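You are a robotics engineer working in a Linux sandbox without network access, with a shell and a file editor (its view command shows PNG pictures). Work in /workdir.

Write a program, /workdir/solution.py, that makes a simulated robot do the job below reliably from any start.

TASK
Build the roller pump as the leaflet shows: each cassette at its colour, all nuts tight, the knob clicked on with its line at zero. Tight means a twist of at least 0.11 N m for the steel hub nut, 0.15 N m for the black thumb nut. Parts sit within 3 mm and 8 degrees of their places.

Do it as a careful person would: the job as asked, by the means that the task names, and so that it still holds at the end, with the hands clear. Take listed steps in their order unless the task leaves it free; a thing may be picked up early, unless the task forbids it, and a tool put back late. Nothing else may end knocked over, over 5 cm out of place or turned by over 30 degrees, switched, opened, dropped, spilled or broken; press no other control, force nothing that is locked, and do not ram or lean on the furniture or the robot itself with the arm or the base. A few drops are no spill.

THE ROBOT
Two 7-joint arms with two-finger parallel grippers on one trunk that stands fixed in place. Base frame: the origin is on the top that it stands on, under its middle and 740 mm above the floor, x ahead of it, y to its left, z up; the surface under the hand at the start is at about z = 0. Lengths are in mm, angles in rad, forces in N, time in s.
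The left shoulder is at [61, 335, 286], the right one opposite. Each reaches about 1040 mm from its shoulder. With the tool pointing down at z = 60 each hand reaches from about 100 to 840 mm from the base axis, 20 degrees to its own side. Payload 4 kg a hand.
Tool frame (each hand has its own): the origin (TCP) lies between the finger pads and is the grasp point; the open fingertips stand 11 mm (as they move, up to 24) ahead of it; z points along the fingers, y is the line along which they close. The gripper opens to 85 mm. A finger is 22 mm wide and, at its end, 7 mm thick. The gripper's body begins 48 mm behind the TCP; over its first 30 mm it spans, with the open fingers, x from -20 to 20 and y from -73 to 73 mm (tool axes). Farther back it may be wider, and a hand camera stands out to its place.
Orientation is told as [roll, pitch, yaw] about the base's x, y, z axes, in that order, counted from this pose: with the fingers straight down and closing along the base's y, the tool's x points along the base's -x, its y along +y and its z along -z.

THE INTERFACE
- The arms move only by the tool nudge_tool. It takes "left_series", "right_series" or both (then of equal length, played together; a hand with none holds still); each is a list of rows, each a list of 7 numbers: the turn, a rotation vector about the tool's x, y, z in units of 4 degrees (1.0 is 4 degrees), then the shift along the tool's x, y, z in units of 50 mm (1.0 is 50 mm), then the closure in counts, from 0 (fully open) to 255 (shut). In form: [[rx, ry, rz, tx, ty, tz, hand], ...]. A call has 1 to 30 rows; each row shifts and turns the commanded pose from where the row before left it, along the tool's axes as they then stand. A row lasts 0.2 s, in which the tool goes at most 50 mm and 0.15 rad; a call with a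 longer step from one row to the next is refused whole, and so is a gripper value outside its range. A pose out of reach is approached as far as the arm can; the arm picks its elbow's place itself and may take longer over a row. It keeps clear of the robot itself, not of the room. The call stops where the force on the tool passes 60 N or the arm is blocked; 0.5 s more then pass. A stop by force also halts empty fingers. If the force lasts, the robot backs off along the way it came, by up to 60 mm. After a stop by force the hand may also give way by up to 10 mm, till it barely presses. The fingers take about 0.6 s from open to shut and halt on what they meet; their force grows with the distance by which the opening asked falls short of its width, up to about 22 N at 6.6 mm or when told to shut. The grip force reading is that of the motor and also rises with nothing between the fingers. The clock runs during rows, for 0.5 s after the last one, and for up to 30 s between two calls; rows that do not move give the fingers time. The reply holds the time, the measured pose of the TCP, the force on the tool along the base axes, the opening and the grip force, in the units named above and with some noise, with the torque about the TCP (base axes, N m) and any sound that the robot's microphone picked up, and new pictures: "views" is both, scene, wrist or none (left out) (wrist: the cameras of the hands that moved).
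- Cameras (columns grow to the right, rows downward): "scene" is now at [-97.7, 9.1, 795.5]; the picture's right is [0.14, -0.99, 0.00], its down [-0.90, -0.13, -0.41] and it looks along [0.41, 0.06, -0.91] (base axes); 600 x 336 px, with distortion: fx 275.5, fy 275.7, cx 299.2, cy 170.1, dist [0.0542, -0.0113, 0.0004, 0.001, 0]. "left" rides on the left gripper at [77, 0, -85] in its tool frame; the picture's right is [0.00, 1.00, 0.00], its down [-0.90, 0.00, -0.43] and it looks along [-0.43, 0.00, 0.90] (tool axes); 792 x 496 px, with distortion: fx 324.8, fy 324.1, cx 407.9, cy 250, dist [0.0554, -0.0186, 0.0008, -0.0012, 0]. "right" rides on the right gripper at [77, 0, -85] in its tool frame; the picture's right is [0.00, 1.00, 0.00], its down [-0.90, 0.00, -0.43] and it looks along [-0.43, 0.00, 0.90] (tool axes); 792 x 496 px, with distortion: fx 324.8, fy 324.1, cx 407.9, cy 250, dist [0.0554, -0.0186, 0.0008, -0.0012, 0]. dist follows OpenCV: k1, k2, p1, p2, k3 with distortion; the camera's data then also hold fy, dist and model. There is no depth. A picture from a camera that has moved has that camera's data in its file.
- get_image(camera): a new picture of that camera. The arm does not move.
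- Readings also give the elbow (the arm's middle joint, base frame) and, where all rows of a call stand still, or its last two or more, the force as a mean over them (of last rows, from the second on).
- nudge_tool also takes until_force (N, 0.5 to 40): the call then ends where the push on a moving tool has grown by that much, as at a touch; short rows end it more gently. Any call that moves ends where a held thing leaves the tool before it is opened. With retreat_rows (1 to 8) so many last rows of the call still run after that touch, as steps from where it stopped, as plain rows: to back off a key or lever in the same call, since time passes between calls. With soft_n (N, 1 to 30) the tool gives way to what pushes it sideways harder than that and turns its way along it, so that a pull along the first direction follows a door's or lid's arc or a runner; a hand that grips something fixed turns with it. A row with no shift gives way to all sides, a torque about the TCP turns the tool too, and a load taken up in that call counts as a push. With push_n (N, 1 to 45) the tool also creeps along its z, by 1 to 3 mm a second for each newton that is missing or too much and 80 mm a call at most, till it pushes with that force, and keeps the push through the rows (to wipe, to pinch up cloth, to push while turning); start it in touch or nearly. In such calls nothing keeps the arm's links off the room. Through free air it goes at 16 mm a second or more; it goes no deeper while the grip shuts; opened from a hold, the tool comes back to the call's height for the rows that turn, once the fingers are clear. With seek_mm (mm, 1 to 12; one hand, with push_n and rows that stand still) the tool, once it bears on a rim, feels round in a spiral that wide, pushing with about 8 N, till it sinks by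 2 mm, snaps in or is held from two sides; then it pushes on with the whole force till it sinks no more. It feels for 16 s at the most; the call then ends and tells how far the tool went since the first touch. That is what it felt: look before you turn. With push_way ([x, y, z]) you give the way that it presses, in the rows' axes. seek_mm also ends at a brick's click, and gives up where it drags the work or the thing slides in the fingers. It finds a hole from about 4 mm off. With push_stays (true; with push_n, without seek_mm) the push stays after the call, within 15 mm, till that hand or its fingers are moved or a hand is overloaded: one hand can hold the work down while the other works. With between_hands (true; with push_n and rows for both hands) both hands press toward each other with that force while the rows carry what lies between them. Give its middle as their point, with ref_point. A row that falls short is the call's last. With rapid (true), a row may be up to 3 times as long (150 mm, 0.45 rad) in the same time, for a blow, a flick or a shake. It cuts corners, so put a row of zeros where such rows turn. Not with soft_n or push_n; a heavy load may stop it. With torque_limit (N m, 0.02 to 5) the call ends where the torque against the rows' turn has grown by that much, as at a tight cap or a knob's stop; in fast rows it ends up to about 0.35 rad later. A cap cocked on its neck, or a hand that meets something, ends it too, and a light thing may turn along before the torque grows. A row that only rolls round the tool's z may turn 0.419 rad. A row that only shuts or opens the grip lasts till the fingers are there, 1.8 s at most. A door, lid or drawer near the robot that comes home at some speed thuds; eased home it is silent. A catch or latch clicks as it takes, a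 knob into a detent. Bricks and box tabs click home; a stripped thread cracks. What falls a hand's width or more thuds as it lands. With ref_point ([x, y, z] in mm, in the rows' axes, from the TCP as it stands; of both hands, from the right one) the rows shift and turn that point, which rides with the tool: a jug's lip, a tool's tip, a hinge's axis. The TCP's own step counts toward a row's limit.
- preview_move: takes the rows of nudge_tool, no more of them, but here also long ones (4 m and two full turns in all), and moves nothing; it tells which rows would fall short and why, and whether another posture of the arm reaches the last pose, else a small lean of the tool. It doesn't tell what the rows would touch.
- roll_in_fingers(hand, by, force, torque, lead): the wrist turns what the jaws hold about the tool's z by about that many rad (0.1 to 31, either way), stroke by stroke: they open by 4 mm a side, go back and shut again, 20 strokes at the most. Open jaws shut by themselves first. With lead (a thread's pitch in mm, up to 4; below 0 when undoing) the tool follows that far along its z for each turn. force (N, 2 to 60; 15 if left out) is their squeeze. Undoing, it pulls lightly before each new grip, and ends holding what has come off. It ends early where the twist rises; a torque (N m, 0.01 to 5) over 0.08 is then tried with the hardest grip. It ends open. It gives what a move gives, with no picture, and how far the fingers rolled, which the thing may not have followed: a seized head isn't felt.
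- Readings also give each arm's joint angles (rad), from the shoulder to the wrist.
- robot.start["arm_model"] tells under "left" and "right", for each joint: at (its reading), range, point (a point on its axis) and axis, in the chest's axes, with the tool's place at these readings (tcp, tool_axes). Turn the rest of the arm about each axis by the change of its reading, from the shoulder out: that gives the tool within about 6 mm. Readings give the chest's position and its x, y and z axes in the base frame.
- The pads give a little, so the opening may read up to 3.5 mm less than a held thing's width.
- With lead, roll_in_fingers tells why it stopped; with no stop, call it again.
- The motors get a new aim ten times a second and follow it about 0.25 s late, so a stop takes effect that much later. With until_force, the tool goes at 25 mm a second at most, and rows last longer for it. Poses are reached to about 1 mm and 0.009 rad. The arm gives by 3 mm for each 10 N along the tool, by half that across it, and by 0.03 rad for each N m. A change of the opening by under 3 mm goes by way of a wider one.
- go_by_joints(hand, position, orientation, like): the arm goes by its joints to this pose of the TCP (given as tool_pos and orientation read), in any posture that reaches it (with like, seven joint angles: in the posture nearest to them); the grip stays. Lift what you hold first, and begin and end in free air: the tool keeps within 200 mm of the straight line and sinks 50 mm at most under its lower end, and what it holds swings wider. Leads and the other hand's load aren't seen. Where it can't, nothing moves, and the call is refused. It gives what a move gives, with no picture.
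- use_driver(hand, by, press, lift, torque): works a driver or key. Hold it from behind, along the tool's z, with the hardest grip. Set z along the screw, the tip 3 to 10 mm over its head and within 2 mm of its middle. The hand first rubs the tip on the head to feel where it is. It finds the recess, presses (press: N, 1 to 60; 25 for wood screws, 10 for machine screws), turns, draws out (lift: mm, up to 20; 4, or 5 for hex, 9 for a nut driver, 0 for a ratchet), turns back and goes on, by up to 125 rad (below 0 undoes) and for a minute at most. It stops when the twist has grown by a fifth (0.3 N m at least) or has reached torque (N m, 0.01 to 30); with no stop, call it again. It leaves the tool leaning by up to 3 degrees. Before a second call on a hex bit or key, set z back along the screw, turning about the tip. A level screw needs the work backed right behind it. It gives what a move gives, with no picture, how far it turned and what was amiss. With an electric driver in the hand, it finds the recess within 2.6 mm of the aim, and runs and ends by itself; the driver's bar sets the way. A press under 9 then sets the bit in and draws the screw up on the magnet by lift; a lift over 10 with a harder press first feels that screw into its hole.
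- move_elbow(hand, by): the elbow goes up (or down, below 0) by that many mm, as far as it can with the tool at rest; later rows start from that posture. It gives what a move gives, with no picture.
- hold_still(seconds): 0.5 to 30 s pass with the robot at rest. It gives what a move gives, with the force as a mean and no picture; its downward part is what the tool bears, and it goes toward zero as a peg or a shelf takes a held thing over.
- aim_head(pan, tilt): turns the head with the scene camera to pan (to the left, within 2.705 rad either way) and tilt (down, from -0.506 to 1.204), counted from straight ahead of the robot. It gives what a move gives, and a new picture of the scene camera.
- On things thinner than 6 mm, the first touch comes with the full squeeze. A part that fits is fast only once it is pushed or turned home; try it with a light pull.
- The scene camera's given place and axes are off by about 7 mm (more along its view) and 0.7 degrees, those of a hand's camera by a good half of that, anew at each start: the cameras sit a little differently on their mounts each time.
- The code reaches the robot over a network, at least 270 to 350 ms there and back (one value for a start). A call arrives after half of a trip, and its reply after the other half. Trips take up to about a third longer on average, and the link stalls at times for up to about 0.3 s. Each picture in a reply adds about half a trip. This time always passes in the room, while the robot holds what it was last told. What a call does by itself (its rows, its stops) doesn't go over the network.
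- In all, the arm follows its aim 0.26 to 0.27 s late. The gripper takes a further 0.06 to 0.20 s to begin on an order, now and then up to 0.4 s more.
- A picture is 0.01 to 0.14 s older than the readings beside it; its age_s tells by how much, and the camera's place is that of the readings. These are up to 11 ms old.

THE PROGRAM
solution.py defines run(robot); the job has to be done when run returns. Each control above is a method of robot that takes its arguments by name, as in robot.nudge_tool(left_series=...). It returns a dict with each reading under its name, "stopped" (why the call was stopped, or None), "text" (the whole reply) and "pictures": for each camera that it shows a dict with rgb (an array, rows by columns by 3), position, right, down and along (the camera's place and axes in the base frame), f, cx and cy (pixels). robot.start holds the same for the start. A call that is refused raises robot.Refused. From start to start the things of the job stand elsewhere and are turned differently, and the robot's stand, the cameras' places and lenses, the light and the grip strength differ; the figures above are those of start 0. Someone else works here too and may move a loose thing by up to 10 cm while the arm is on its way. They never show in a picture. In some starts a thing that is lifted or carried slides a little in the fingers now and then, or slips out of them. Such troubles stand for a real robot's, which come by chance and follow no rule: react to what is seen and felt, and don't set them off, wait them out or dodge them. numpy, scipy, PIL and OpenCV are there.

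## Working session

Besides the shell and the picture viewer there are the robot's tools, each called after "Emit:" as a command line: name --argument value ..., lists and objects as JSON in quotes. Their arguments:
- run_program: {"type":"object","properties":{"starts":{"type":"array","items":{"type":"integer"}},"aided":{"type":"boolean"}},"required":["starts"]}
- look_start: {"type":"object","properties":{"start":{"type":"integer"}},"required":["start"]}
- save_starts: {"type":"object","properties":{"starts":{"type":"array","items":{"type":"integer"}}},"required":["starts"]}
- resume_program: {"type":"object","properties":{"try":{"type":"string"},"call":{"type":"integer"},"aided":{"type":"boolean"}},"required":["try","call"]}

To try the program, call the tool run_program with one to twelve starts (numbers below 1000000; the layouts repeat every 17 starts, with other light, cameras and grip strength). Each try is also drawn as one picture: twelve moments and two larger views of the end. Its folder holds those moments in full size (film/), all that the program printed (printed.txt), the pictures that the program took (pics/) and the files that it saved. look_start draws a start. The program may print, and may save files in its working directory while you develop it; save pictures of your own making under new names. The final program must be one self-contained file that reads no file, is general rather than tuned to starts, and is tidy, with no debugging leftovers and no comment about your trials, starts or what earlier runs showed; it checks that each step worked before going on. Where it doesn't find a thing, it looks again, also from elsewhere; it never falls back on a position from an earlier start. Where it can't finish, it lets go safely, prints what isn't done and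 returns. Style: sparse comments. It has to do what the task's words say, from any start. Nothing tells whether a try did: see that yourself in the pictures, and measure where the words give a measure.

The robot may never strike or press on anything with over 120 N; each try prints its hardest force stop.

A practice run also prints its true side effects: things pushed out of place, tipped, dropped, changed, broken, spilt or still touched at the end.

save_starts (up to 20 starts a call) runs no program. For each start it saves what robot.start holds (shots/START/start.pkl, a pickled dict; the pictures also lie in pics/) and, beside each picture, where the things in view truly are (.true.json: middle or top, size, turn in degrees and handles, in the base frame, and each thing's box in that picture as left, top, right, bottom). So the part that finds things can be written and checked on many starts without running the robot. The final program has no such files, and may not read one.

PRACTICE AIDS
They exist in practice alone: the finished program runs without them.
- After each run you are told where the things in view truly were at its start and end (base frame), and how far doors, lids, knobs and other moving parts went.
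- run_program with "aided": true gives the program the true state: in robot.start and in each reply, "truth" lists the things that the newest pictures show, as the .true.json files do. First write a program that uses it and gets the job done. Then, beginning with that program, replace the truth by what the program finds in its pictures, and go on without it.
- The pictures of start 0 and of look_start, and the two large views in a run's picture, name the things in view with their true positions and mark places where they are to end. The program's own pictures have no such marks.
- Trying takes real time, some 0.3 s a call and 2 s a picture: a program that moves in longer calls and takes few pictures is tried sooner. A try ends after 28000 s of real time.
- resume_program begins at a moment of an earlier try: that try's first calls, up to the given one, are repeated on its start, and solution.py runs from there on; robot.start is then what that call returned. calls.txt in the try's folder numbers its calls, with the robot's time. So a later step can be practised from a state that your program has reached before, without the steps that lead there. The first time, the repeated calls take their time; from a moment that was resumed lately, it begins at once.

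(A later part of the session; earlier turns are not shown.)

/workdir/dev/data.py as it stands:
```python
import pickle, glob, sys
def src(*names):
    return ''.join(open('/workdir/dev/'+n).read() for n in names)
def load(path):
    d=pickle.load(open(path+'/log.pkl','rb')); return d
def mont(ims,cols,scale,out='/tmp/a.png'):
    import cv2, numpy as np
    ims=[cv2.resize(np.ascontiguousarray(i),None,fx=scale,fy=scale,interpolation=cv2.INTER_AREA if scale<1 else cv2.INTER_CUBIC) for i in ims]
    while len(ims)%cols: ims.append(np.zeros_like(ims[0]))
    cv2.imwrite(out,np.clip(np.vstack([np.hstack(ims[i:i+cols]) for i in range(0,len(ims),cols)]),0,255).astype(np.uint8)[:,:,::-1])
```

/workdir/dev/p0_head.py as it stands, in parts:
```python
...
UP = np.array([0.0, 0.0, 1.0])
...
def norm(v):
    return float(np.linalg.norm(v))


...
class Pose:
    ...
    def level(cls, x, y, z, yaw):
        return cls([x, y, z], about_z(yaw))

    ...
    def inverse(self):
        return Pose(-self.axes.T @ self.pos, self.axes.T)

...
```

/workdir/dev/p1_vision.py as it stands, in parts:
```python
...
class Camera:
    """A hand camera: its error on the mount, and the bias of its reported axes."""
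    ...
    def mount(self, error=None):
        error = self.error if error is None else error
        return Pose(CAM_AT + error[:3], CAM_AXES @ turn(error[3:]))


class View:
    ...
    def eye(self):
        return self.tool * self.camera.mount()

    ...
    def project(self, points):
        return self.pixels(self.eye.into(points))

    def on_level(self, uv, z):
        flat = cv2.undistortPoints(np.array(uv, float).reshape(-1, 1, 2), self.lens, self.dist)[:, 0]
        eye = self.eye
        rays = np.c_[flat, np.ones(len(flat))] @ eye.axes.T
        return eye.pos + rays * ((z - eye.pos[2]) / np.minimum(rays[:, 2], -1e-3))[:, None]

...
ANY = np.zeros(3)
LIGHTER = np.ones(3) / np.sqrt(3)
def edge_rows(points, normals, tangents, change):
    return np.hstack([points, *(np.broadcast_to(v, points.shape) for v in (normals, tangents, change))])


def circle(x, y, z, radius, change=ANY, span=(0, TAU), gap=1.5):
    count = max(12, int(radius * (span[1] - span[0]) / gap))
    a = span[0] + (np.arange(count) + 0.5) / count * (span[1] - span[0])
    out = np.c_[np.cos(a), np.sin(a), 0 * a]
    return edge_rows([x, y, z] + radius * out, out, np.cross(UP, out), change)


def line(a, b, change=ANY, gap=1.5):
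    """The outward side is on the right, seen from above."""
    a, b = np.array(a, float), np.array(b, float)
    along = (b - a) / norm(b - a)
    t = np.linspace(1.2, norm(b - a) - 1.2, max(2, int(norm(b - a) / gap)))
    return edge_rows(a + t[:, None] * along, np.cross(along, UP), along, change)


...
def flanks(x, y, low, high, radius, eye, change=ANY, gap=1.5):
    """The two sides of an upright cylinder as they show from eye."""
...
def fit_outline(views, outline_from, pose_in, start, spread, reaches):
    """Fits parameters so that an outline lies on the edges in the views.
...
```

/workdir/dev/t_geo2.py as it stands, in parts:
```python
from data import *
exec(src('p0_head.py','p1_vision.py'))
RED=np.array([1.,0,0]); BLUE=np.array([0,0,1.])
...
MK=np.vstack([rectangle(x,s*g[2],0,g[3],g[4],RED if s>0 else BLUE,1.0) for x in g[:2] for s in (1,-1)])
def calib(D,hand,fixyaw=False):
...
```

View /tmp/a.png

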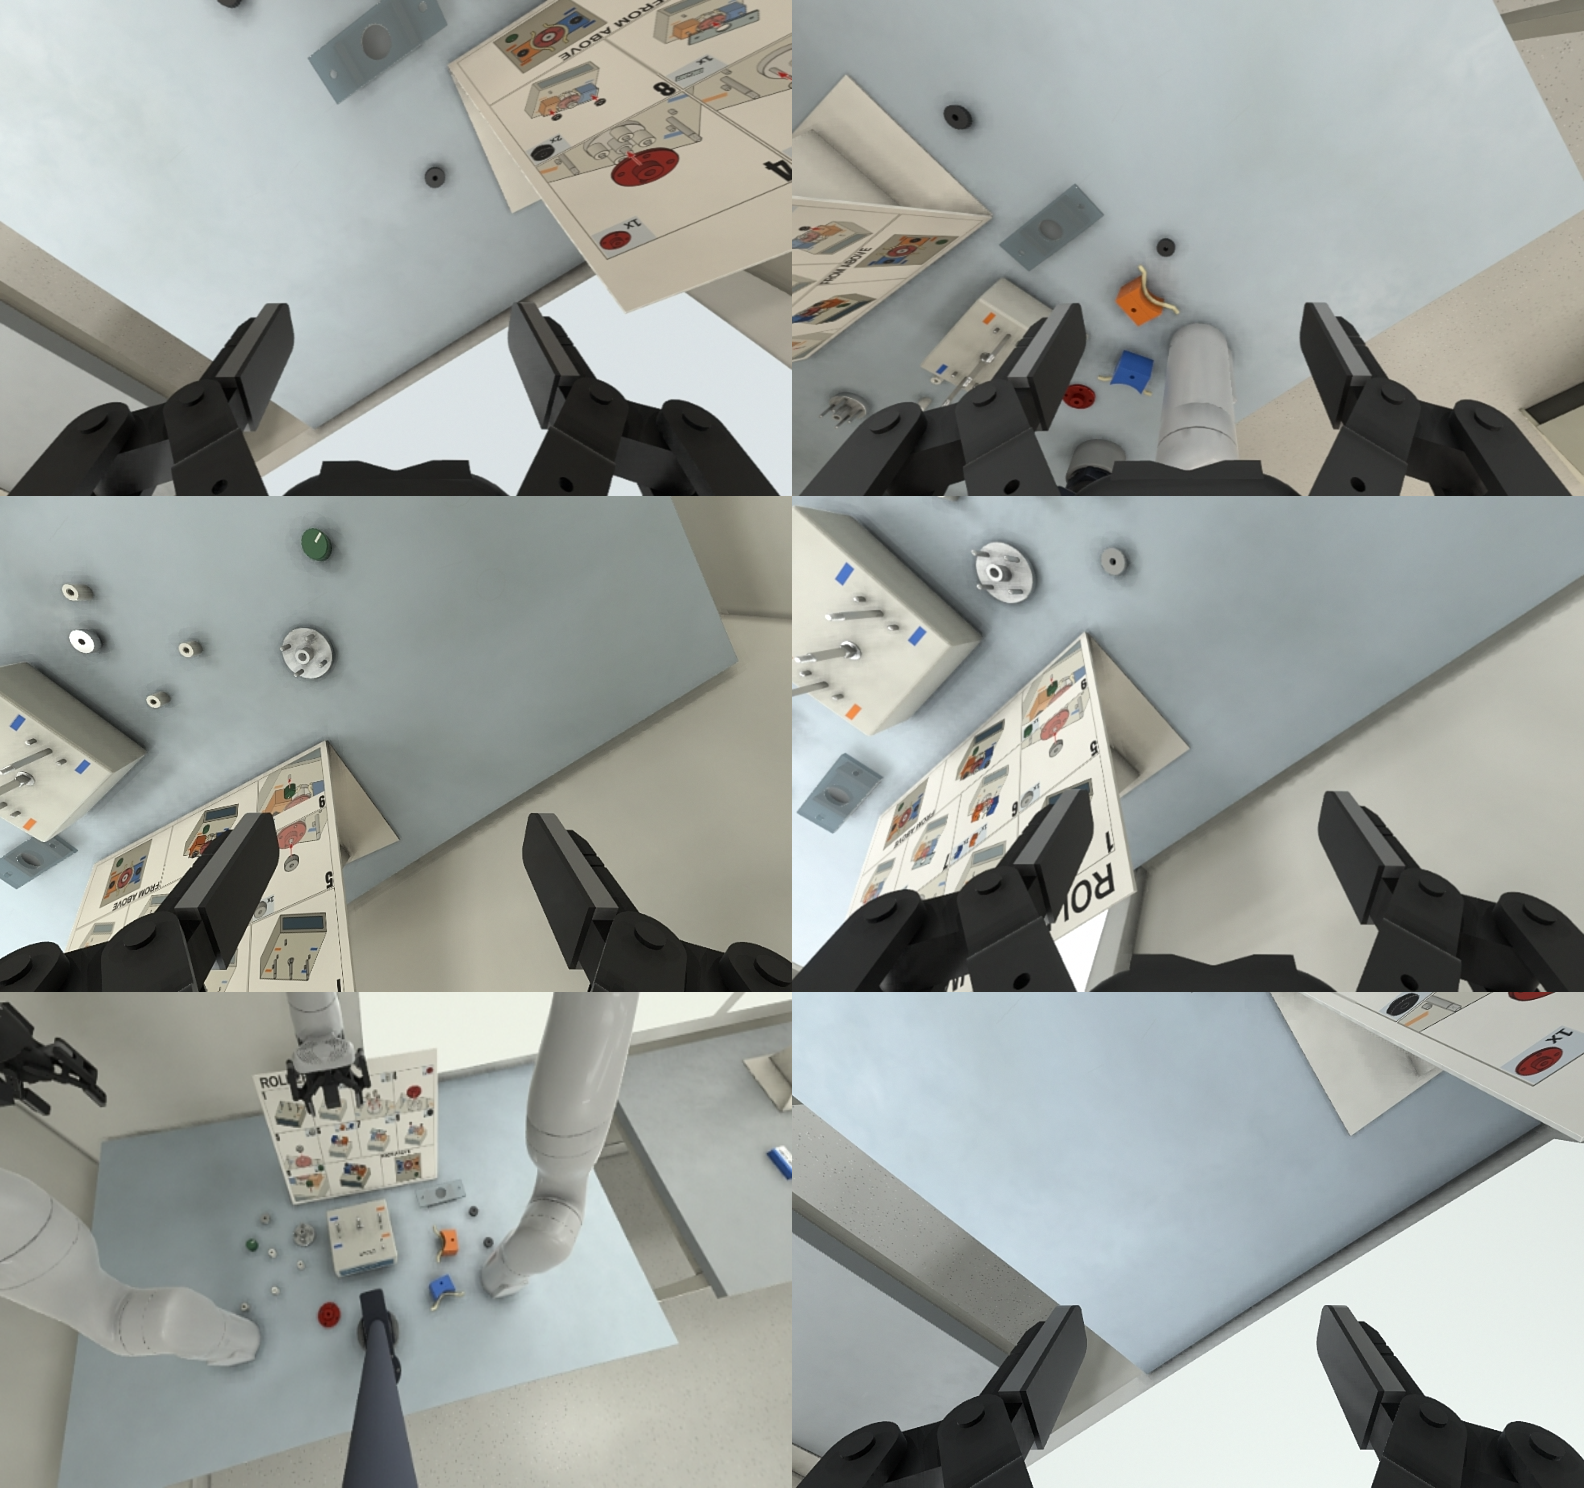

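```bash
cd /workdir/dev; cat > m2.py <<'E'
from t_geo2 import *
import pickle
# cache calibrated views
C={}
for path in sorted(glob.glob('../runs/007*')):
    D=load(path); n=int(path.split('start')[1]); C[n]={}
    for hand in ('left','right'):
        A,drive=calib(D,hand); C[n][hand]=(A[0][1].camera.error,drive.pos,drive.yaw)
pickle.dump(C,open('calcache.pkl','wb'))
E
python m2.py; cat >> data.py <<'E'

def dataset(n,G,calibrated=True):
    """views [(tag,hand,View)], truth, drive pose, start"""
    import pickle
    D=load('/workdir/runs/007_start%d'%n); C=pickle.load(open('/workdir/dev/calcache.pkl','rb'))[n]
    cams={h:G['Camera']() for h in ('left','right')}
    if calibrated:
        for h in cams: cams[h].error=C[h][0]
    return [(t,h,G['View'](r,h,cams[h])) for t,h,r in D[0]],D[1],G['Pose'].level(*C['left'][1],C['left'][2]),D[2]
STARTS=[1,2,4,6,7,8,9,10,12,13,14,16]
def draw(v,pts,col=(255,0,0),im=None,s=1):
    import cv2,numpy as np
    im=np.ascontiguousarray(v.rgb.astype(np.uint8)) if im is None else im
    for u in v.project(pts): cv2.circle(im,(int(round((u[0]+.5)*s-.5)),int(round((u[1]+.5)*s-.5))),1 if s==1 else 1,col,-1)
    return im
E
cat > m3.py <<'E'
from data import *
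exec(src('p0_head.py','p1_vision.py'))
ims=[]
for n in STARTS:
    V,T,drive,_=dataset(n,globals())
    t=[t for t in T if t['name']=='leaflet'][0]
    P=Pose.level(*t['centre'][:2],0,np.radians(t['yaw']+90))
    W=[v for _,_,v in V]
    out=[]
    # side edges: shear parameter
    for s in (1,-1):
        def pin(x,v): return v.eye.inverse()*P*Pose([x[0],x[2]+210*s,0],np.array([[1,0,x[1]],[0,1,0],[0,0,1.]]))
        z=np.arange(5,260,2.)[:,None]*UP
        ol=edge_rows(z,np.array([0,s,0.]),UP,ANY)
        best=max((fit_outline(W,lambda e:ol,pin,[-96,k,0],[3,.05,2],[5,3,2]) for k in (.35,.42,.5,.58,.66,.73)),key=lambda r:r[1])
        out.append((best[0].round(2),round(best[1],2)))
    ol=line([0,200,0],[0,-200,0],gap=2)
    x,sh=fit_outline(W,lambda e:ol,lambda x,v:v.eye.inverse()*P*Pose([x[0],0,x[1]]),[-96,0],[3,2],[4,3,2])
    print(n,out,x.round(1),round(sh,2))
E
python m3.py
```

```text
1 [(array([-97.46,   0.57,   0.22]), 0.97), (array([-99.7 ,   0.58,   0.12]), 0.84)] [-96.    4.9] 0.99
2 [(array([-97.69,   0.58,   0.37]), 0.95), (array([-101.09,    0.57,    0.27]), 0.93)] [-95.9   4.4] 0.55
4 [(array([-99.78,   0.58,  -0.35]), 0.95), (array([-95.73,   0.57,  -1.18]), 0.84)] [-95.3  -1.3] 0.7
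6 [(array([-97.4 ,   0.57,   0.37]), 0.98), (array([-99.66,   0.57,  -0.12]), 0.79)] [-96.1   5. ] 0.68
7 [(array([-100.15,    0.55,   -0.31]), 0.94), (array([-96.65,   0.58,  -1.78]), 0.8)] [-95.7   2.6] 0.53
8 [(array([-9.961e+01,  5.600e-01,  6.000e-02]), 0.81), (array([-96.87,   0.53,  -0.87]), 0.81)] [-97.    5.5] 0.65
9 [(array([-97.97,   0.58,   0.44]), 0.98), (array([-99.99,   0.57,  -0.33]), 0.99)] [-96.2   4.7] 0.87
10 [(array([-100.09,    0.57,    0.14]), 0.93), (array([-99.02,   0.6 ,  -0.58]), 0.94)] [-96.7   5. ] 0.86
12 [(array([-99.41,   0.57,   0.16]), 1.0), (array([-97.96,   0.56,  -0.57]), 0.88)] [-93.7  -3.9] 0.72
13 [(array([-99.96,   0.58,  -0.31]), 0.96), (array([-96.9 ,   0.58,  -1.47]), 0.64)] [-96.    5.1] 0.78
14 [(array([-99.54,   0.57,   0.64]), 0.94), (array([-100.01,    0.61,   -0.19]), 0.83)] [-96.8   5.2] 0.99
16 [(array([-100.22,    0.56,   -0.23]), 0.96), (array([-98.4 ,   0.59,  -0.67]), 0.89)] [-96.    4.8] 0.6
```

```bash
cd /workdir/dev; cat > m3.py <<'E'
from data import *
exec(src('p0_head.py','p1_vision.py'))
V,T,drive,_=dataset(4,globals())
ims=[]
for i in (1,6,5,2):
    v=V[i][2]; im=cv2.resize(v.rgb.astype(np.uint8),None,fx=2,fy=2)
    for z,r,c in ((0,50,(255,0,0)),(40,50,(255,255,0))):
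        draw(v,circle(0,0,z,r,gap=4)[:,:3],c,im,2)
    draw(v,np.arange(0,400,10)[:,None]*UP,(0,255,0),im,2)
    draw(v,np.arange(0,400,50)[:,None]*UP+[1,0,0],(255,0,255),im,2)
    for y in (330,-330):
        for z in (0,100,150,200): draw(v,circle(60,y,z,46,gap=4)[:,:3],(0,255,255),im,2)
    ims.append(im)
mont([ims[0][200:992,700:1584],ims[1][200:992,0:884],ims[2][200:992,100:984],ims[3][200:992,600:1484]],2,1)
E
python m3.py
```

```text
(no output)
```

View /tmp/a.png

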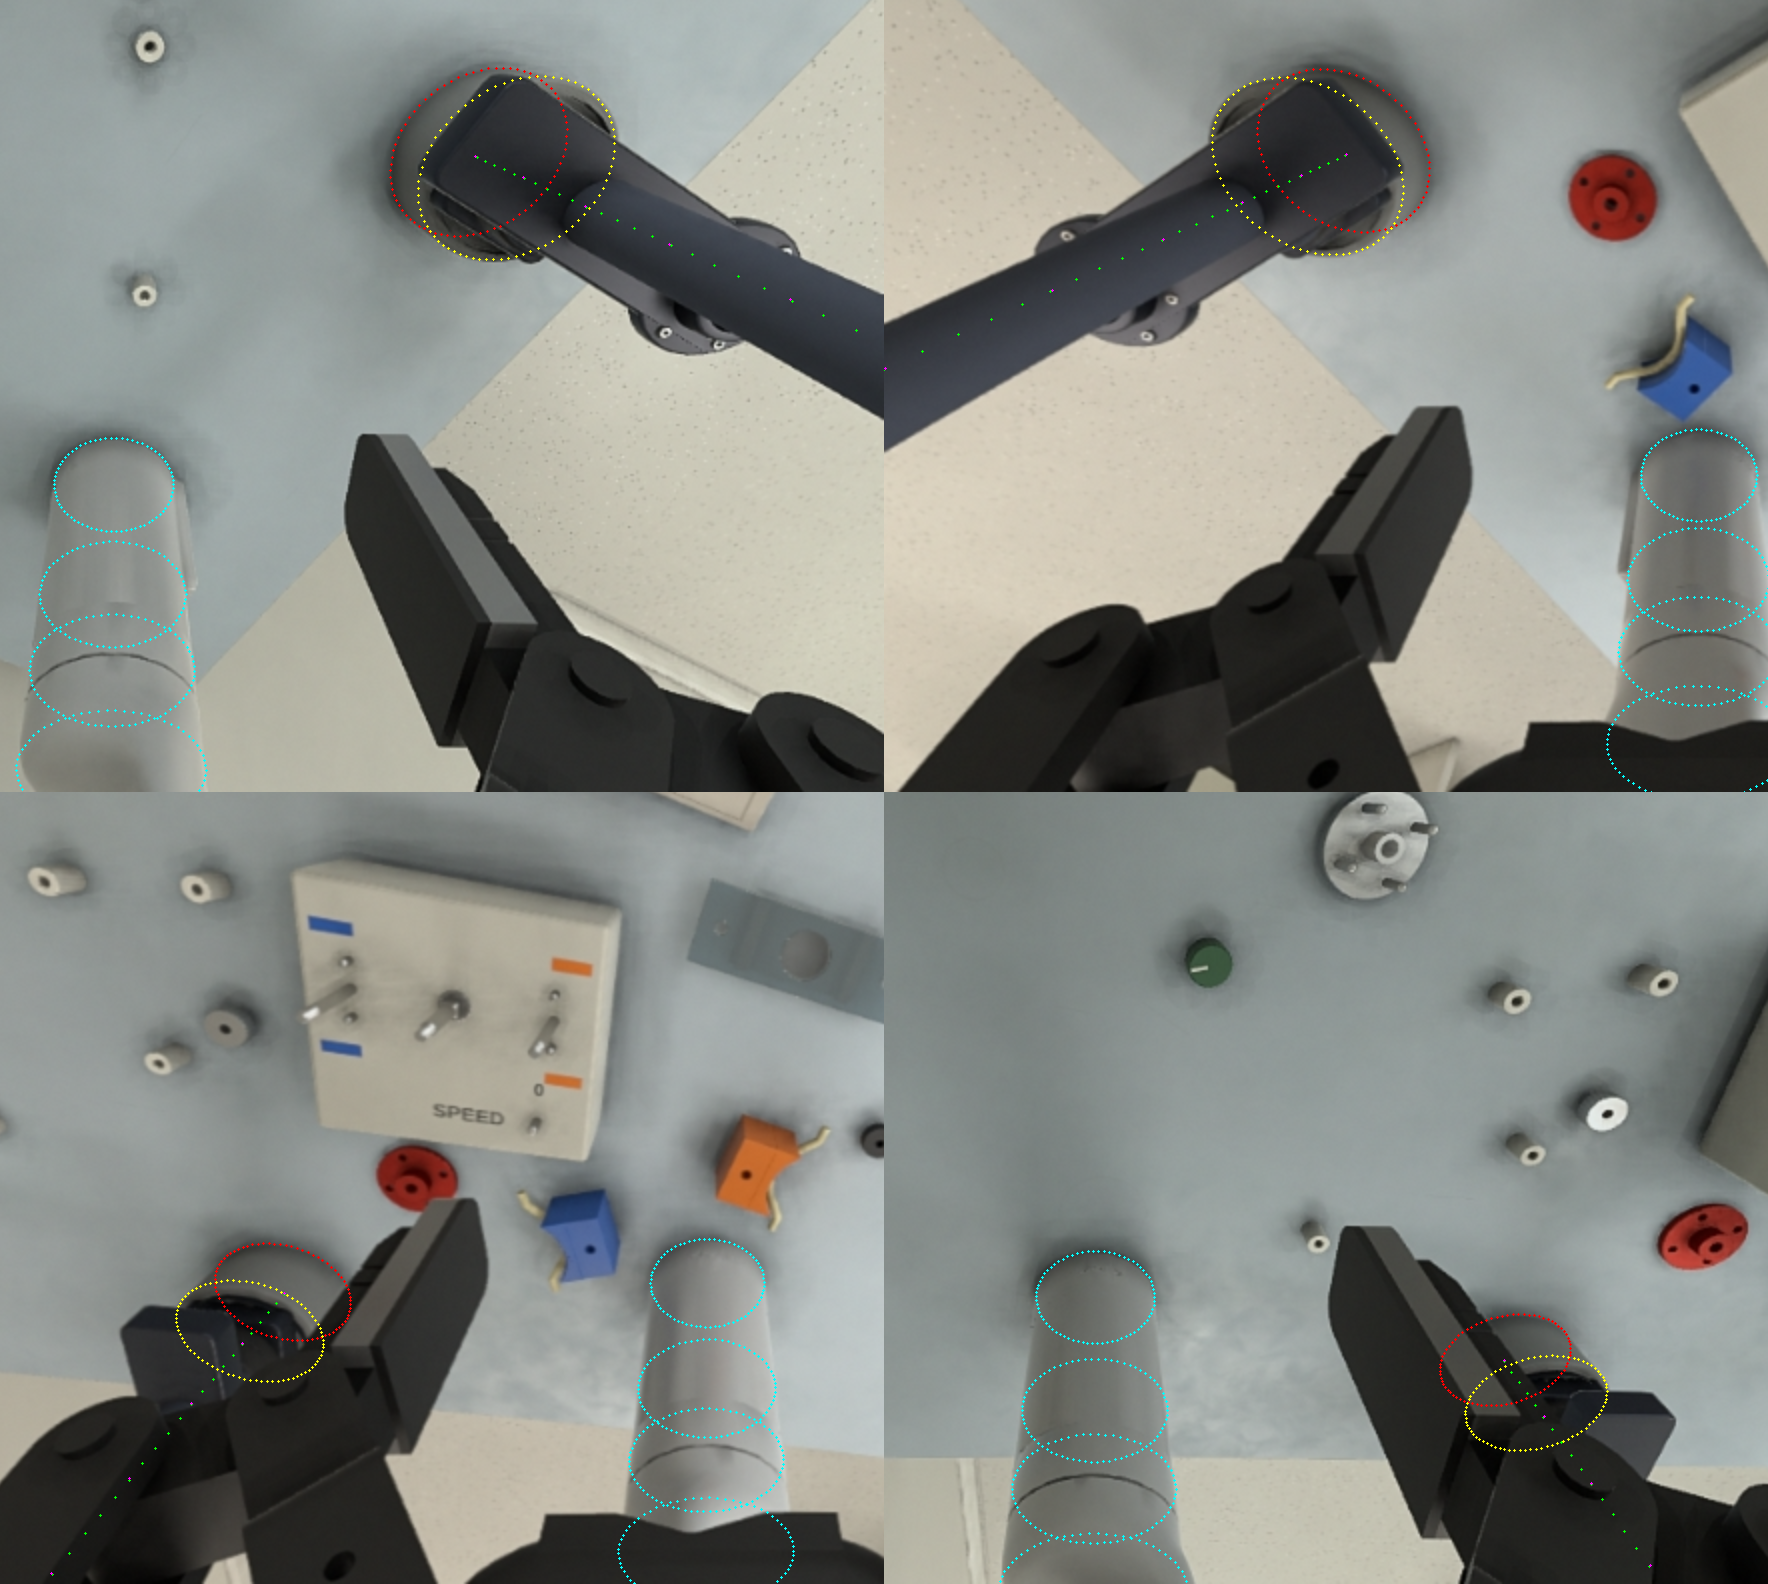

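```bash
cd /workdir/dev; cat > m3.py <<'E'
from data import *
exec(src('p0_head.py','p1_vision.py'))
V,T,drive,_=dataset(4,globals())
def tri(obs):
    A=np.zeros((3,3));b=np.zeros(3)
    for v,uv in obs:
        e=v.eye.pos; d=v.on_level([uv],0)[0]-e; d/=norm(d); M=np.eye(3)-np.outer(d,d); A+=M; b+=M@e
    return np.linalg.solve(A,b).round()
a,b=V[1][2],V[6][2]
f=lambda u,v:((u+700)/2,(v+200)/2); g=lambda u,v:((u-884)/2,(v+200)/2)
print(tri([(a,f(512,78)),(b,g(1388,170))]),tri([(a,f(445,175)),(b,g(1318,80))]),tri([(a,f(600,215)),(b,g(1228,213))]))
print(tri([(a,f(666,332)),(b,g(1066,236))]))
for z in (100,200,300): print(a.on_level([f(884,295),f(884,425),f(700,215),f(680,290)],z).round())
print(a.eye.pos,b.eye.pos)
E
python m3.py
```

```text
[ 77. -22. 113.] [ 79.  21. 120.] [-12.  -1.  96.]
[-75.  27. 108.]
[[-155.  -38.  100.]
 [-225.    9.  100.]
 [ -47.  -22.  100.]
 [ -71.    8.  100.]]
[[-23. -15. 200.]
 [-69.  15. 200.]
 [ 48.  -5. 200.]
 [ 33.  15. 200.]]
[[109.   7. 300.]
 [ 87.  22. 300.]
 [143.  12. 300.]
 [136.  22. 300.]]
[232.12967645  28.60475782 393.3001188 ] [237.35703542 -27.23819003 405.83724634]
```

```bash
cd /workdir/dev
cat > m3.py <<'E'
from data import *
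exec(src('p0_head.py','p1_vision.py'))
D=load('../runs/006_start0')
print([(t,h) for t,h,r in D[0]])
ims=[]
for name in ('rotor','plate','roller','hub','knob','guard','blue'):
    for k in ('hover','low','held'):
        t,h,r=[x for x in D[0] if x[0]==name+' '+k][0]
        im=r['pictures'][h]['rgb']
        c={'hover':220,'low':290,'held':330}[k]
        ims.append(im[c-130:c+130,408-130:408+130])
mont(ims,6,1.25)
E
python m3.py
```

```text
[('cal', 'right'), ('cal', 'right'), ('cal', 'right'), ('cal', 'right'), ('cal', 'left'), ('cal', 'left'), ('cal', 'left'), ('cal', 'left'), ('rotor hover', 'left'), ('rotor low', 'left'), ('rotor held', 'left'), ('rotor lean', 'left'), ('rotor under', 'right'), ('rotor under', 'right'), ('plate hover', 'left'), ('plate low', 'left'), ('plate held', 'left'), ('plate lean', 'left'), ('plate under', 'right'), ('plate under', 'right'), ('roller hover', 'left'), ('roller low', 'left'), ('roller held', 'left'), ('roller lean', 'left'), ('roller under', 'right'), ('roller under', 'right'), ('hub hover', 'left'), ('hub low', 'left'), ('hub held', 'left'), ('hub lean', 'left'), ('hub under', 'right'), ('hub under', 'right'), ('knob hover', 'left'), ('knob low', 'left'), ('knob held', 'left'), ('knob lean', 'left'), ('knob under', 'right'), ('knob under', 'right'), ('guard hover', 'right'), ('guard low', 'right'), ('guard held', 'right'), ('guard lean', 'right'), ('guard under', 'left'), ('guard under', 'left'), ('blue hover', 'right'), ('blue low', 'right'), ('blue held', 'right'), ('blue lean', 'right'), ('blue under', 'left'), ('blue under', 'left')]
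```

View /tmp/a.png

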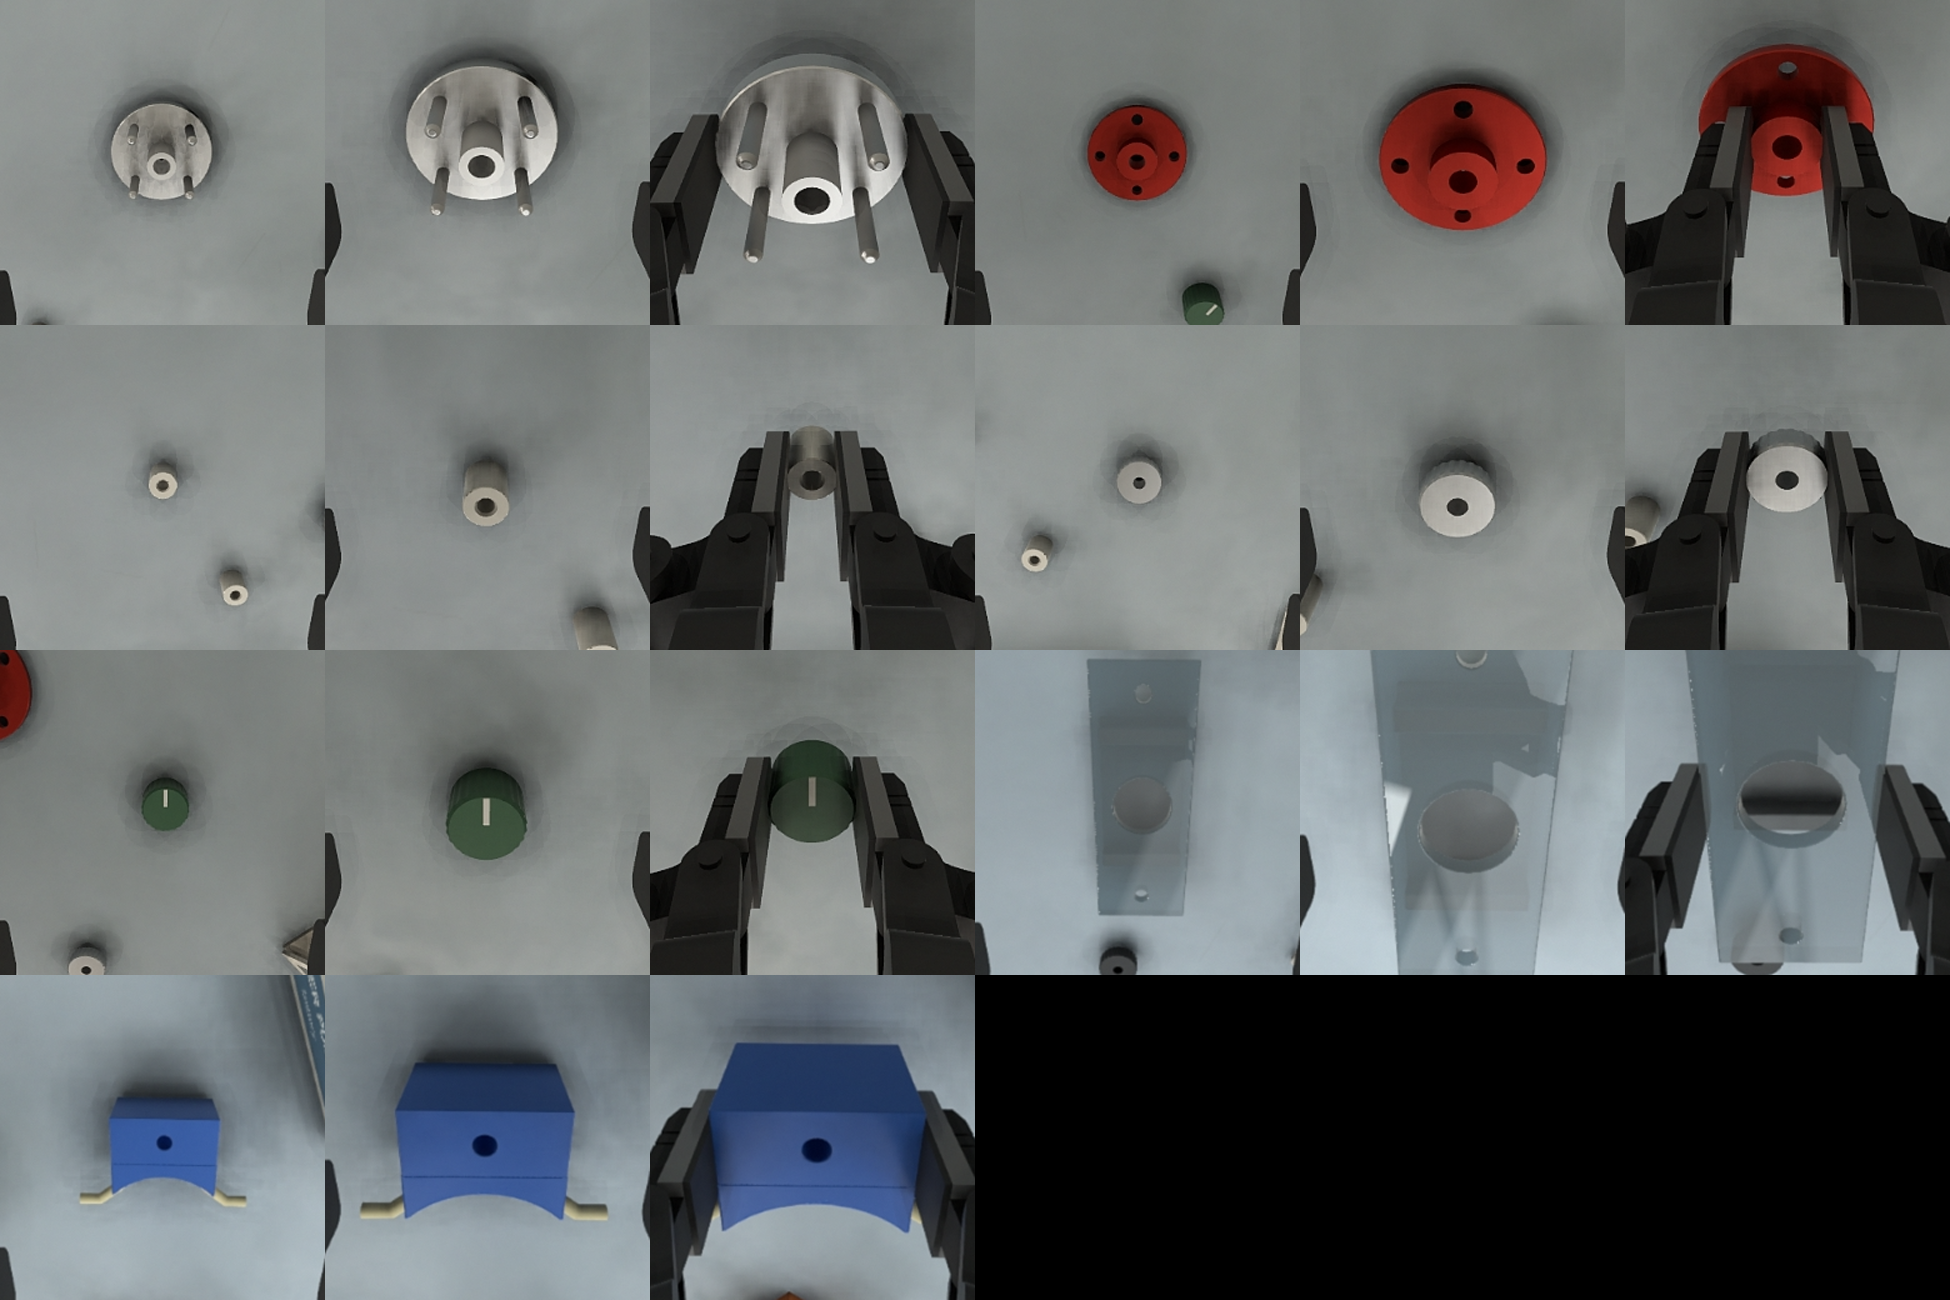

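```bash
cd /workdir/dev; cat > m4.py <<'E'
from t_geo2 import *
D=load('../runs/006_start0')
cams={}
for hand in ('left','right'):
    cam=cams[hand]=Camera()
    V=[View(r,h,cam) for t,h,r in D[0] if h==hand and t=='cal']
    pose_in=lambda x,v:(v.tool*cam.mount(x[:6])).inverse()*Pose.level(x[6],x[7],60,x[8])
    x,sh=fit_outline(V,lambda e:MK,pose_in,[0]*6+[323.6,0,0],[6]*3+[.02]*3+[5,5,1e-4],[16,14,8,4,2,2]); cam.error=x[:6]; print(x.round(3),sh)
pickle.dump({h:c.error for h,c in cams.items()},open('cal006.pkl','wb'))
def views(name,ks=('hover','low')): return [View(r,h,cams[h]) for t,h,r in D[0] if t in [name+' '+k for k in ks]]
def circ(name,c,z,r,change=ANY,ks=('hover','low')):
    V=views(name,ks)
    pi=lambda x,v:v.eye.inverse()*Pose([x[0],x[1],x[3]],np.diag([1+x[2],1+x[2],1]))
    x,sh=fit_outline(V,lambda e:circle(0,0,0,r,change,gap=.5),pi,[c[0],c[1],0,z],[2,2,.2,3],[3,2,2,1.5])
    print(name,'c',x[:2].round(2),'r %.2f z %.2f share %.2f'%(r*(1+x[2]),x[3],sh)); return x
for t,h,r in D[0]:
    if t.endswith('held') or t.endswith(' low'): print(t,r[h+'_tool_pos'],r[h+'_width'])
circ('rotor',(334,426),8,28);circ('rotor',(334,426),26,8);circ('rotor',(334,426),26,4.3,LIGHTER)
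circ('plate',(485,399),4,28);circ('plate',(485,399),14,11);circ('plate',(485,399),14,4.3,LIGHTER)
for k in range(4):
    a=np.radians(79+90*k); x=circ('plate',(485+21*np.cos(a),399+21*np.sin(a)),4,3,LIGHTER)
v=views('roller')[1]; c=v.on_level([(408,305)],18)[0]; print(c)
circ('roller',c,18,7.3);circ('roller',c,18,3,LIGHTER)
circ('hub',(390,249),14,12);circ('hub',(390,249),14,3,LIGHTER)
circ('knob',(507,288),18,13)
circ('guard',(325,-185),19,15);circ('guard',(325,-185),13,15)
a=np.radians(67);circ('blue',(162+17*np.cos(a),-47+17*np.sin(a)),36,3.7,LIGHTER)
V=views('rotor')
for k in range(4):
    a=np.radians(-30+90*k)
    pi=lambda x,v:v.eye.inverse()*Pose([x[0],x[1],0],np.diag([1+x[2],1+x[2],1]))
    x,sh=fit_outline(V,lambda e:flanks(0,0,11,28,2.5,e,gap=0.7),pi,[334+21*np.cos(a),426+21*np.sin(a),0],[2,2,.2],[3,2,2,1.5]); print(x.round(2),sh)
ims=[]
for name in ('rotor','plate','roller','hub','knob','guard','blue'):
    ims.append(views(name,('low',))[0].rgb[210:370,328:488])
ims.append(views('roller',('held',))[0].rgb[250:410,328:488])
mont(ims,4,3)
E
python m4.py
```

```text
[-1.67600e+00 -3.26000e-01  2.70800e+00 -5.00000e-03  4.00000e-03
  4.00000e-03  3.23634e+02  1.10000e-02 -0.00000e+00] 1.0
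[-2.62000e+00 -7.28000e-01  7.00200e+00 -1.30000e-02 -4.00000e-03
 -7.00000e-03  3.23659e+02  3.80000e-02 -0.00000e+00] 1.0
rotor low [336.1, 424.9, 56.9] 85.2
rotor held [333.8, 425.2, 45.3] 56.4
plate low [484.7, 399.0, 37.2] 85.3
plate held [485.5, 398.7, 56.5] 22.1
roller low [285.5, 274.2, 42.0] 85.3
roller held [285.9, 272.7, 52.8] 14.7
hub low [391.2, 249.3, 38.1] 85.3
hub held [389.9, 249.3, 51.7] 23.9
knob low [506.9, 287.4, 41.7] 85.2
knob held [506.3, 287.8, 52.3] 26.1
guard low [324.6, -184.9, 42.4] 85.3
guard held [325.1, -185.1, 57.0] 49.8
blue low [168.4, -36.0, 59.5] 85.1
blue held [166.7, -34.3, 61.2] 51.8
rotor c [334.03 425.76] r 28.12 z 7.41 share 0.97
rotor c [334.02 425.56] r 7.55 z 26.36 share 0.94
rotor c [334.03 425.45] r 4.39 z 26.22 share 1.00
plate c [484.79 398.4 ] r 28.18 z 3.20 share 0.96
plate c [484.79 398.48] r 11.07 z 12.90 share 0.97
plate c [484.68 398.11] r 4.38 z 12.48 share 0.98
plate c [488.93 418.93] r 2.97 z 3.46 share 1.00
plate c [464.04 402.7 ] r 2.91 z 3.93 share 0.88
plate c [480.52 377.6 ] r 2.87 z 3.85 share 1.00
plate c [505.49 393.98] r 2.91 z 3.62 share 0.99
[285.59160114 274.0247494   18.        ]
roller c [284.85 273.27] r 7.42 z 17.14 share 0.99
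roller c [284.86 273.09] r 2.84 z 16.07 share 1.00
hub c [389.62 248.87] r 11.86 z 13.94 share 1.00
hub c [389.62 248.46] r 3.28 z 13.40 share 1.00
knob c [506.55 287.68] r 11.96 z 16.70 share 0.82
guard c [ 325.53 -184.87] r 15.31 z 17.99 share 0.81
guard c [ 325.13 -185.23] r 14.61 z 12.56 share 0.64
blue c [168.27 -31.54] r 3.66 z 34.55 share 1.00
[ 3.5190e+02  4.1572e+02 -4.0000e-02] 1.0
[ 3.4439e+02  4.4443e+02 -4.0000e-02] 1.0
[ 3.1576e+02  4.3735e+02 -3.0000e-02] 1.0
[ 3.2318e+02  4.0811e+02 -4.0000e-02] 0.9397692613249987
```

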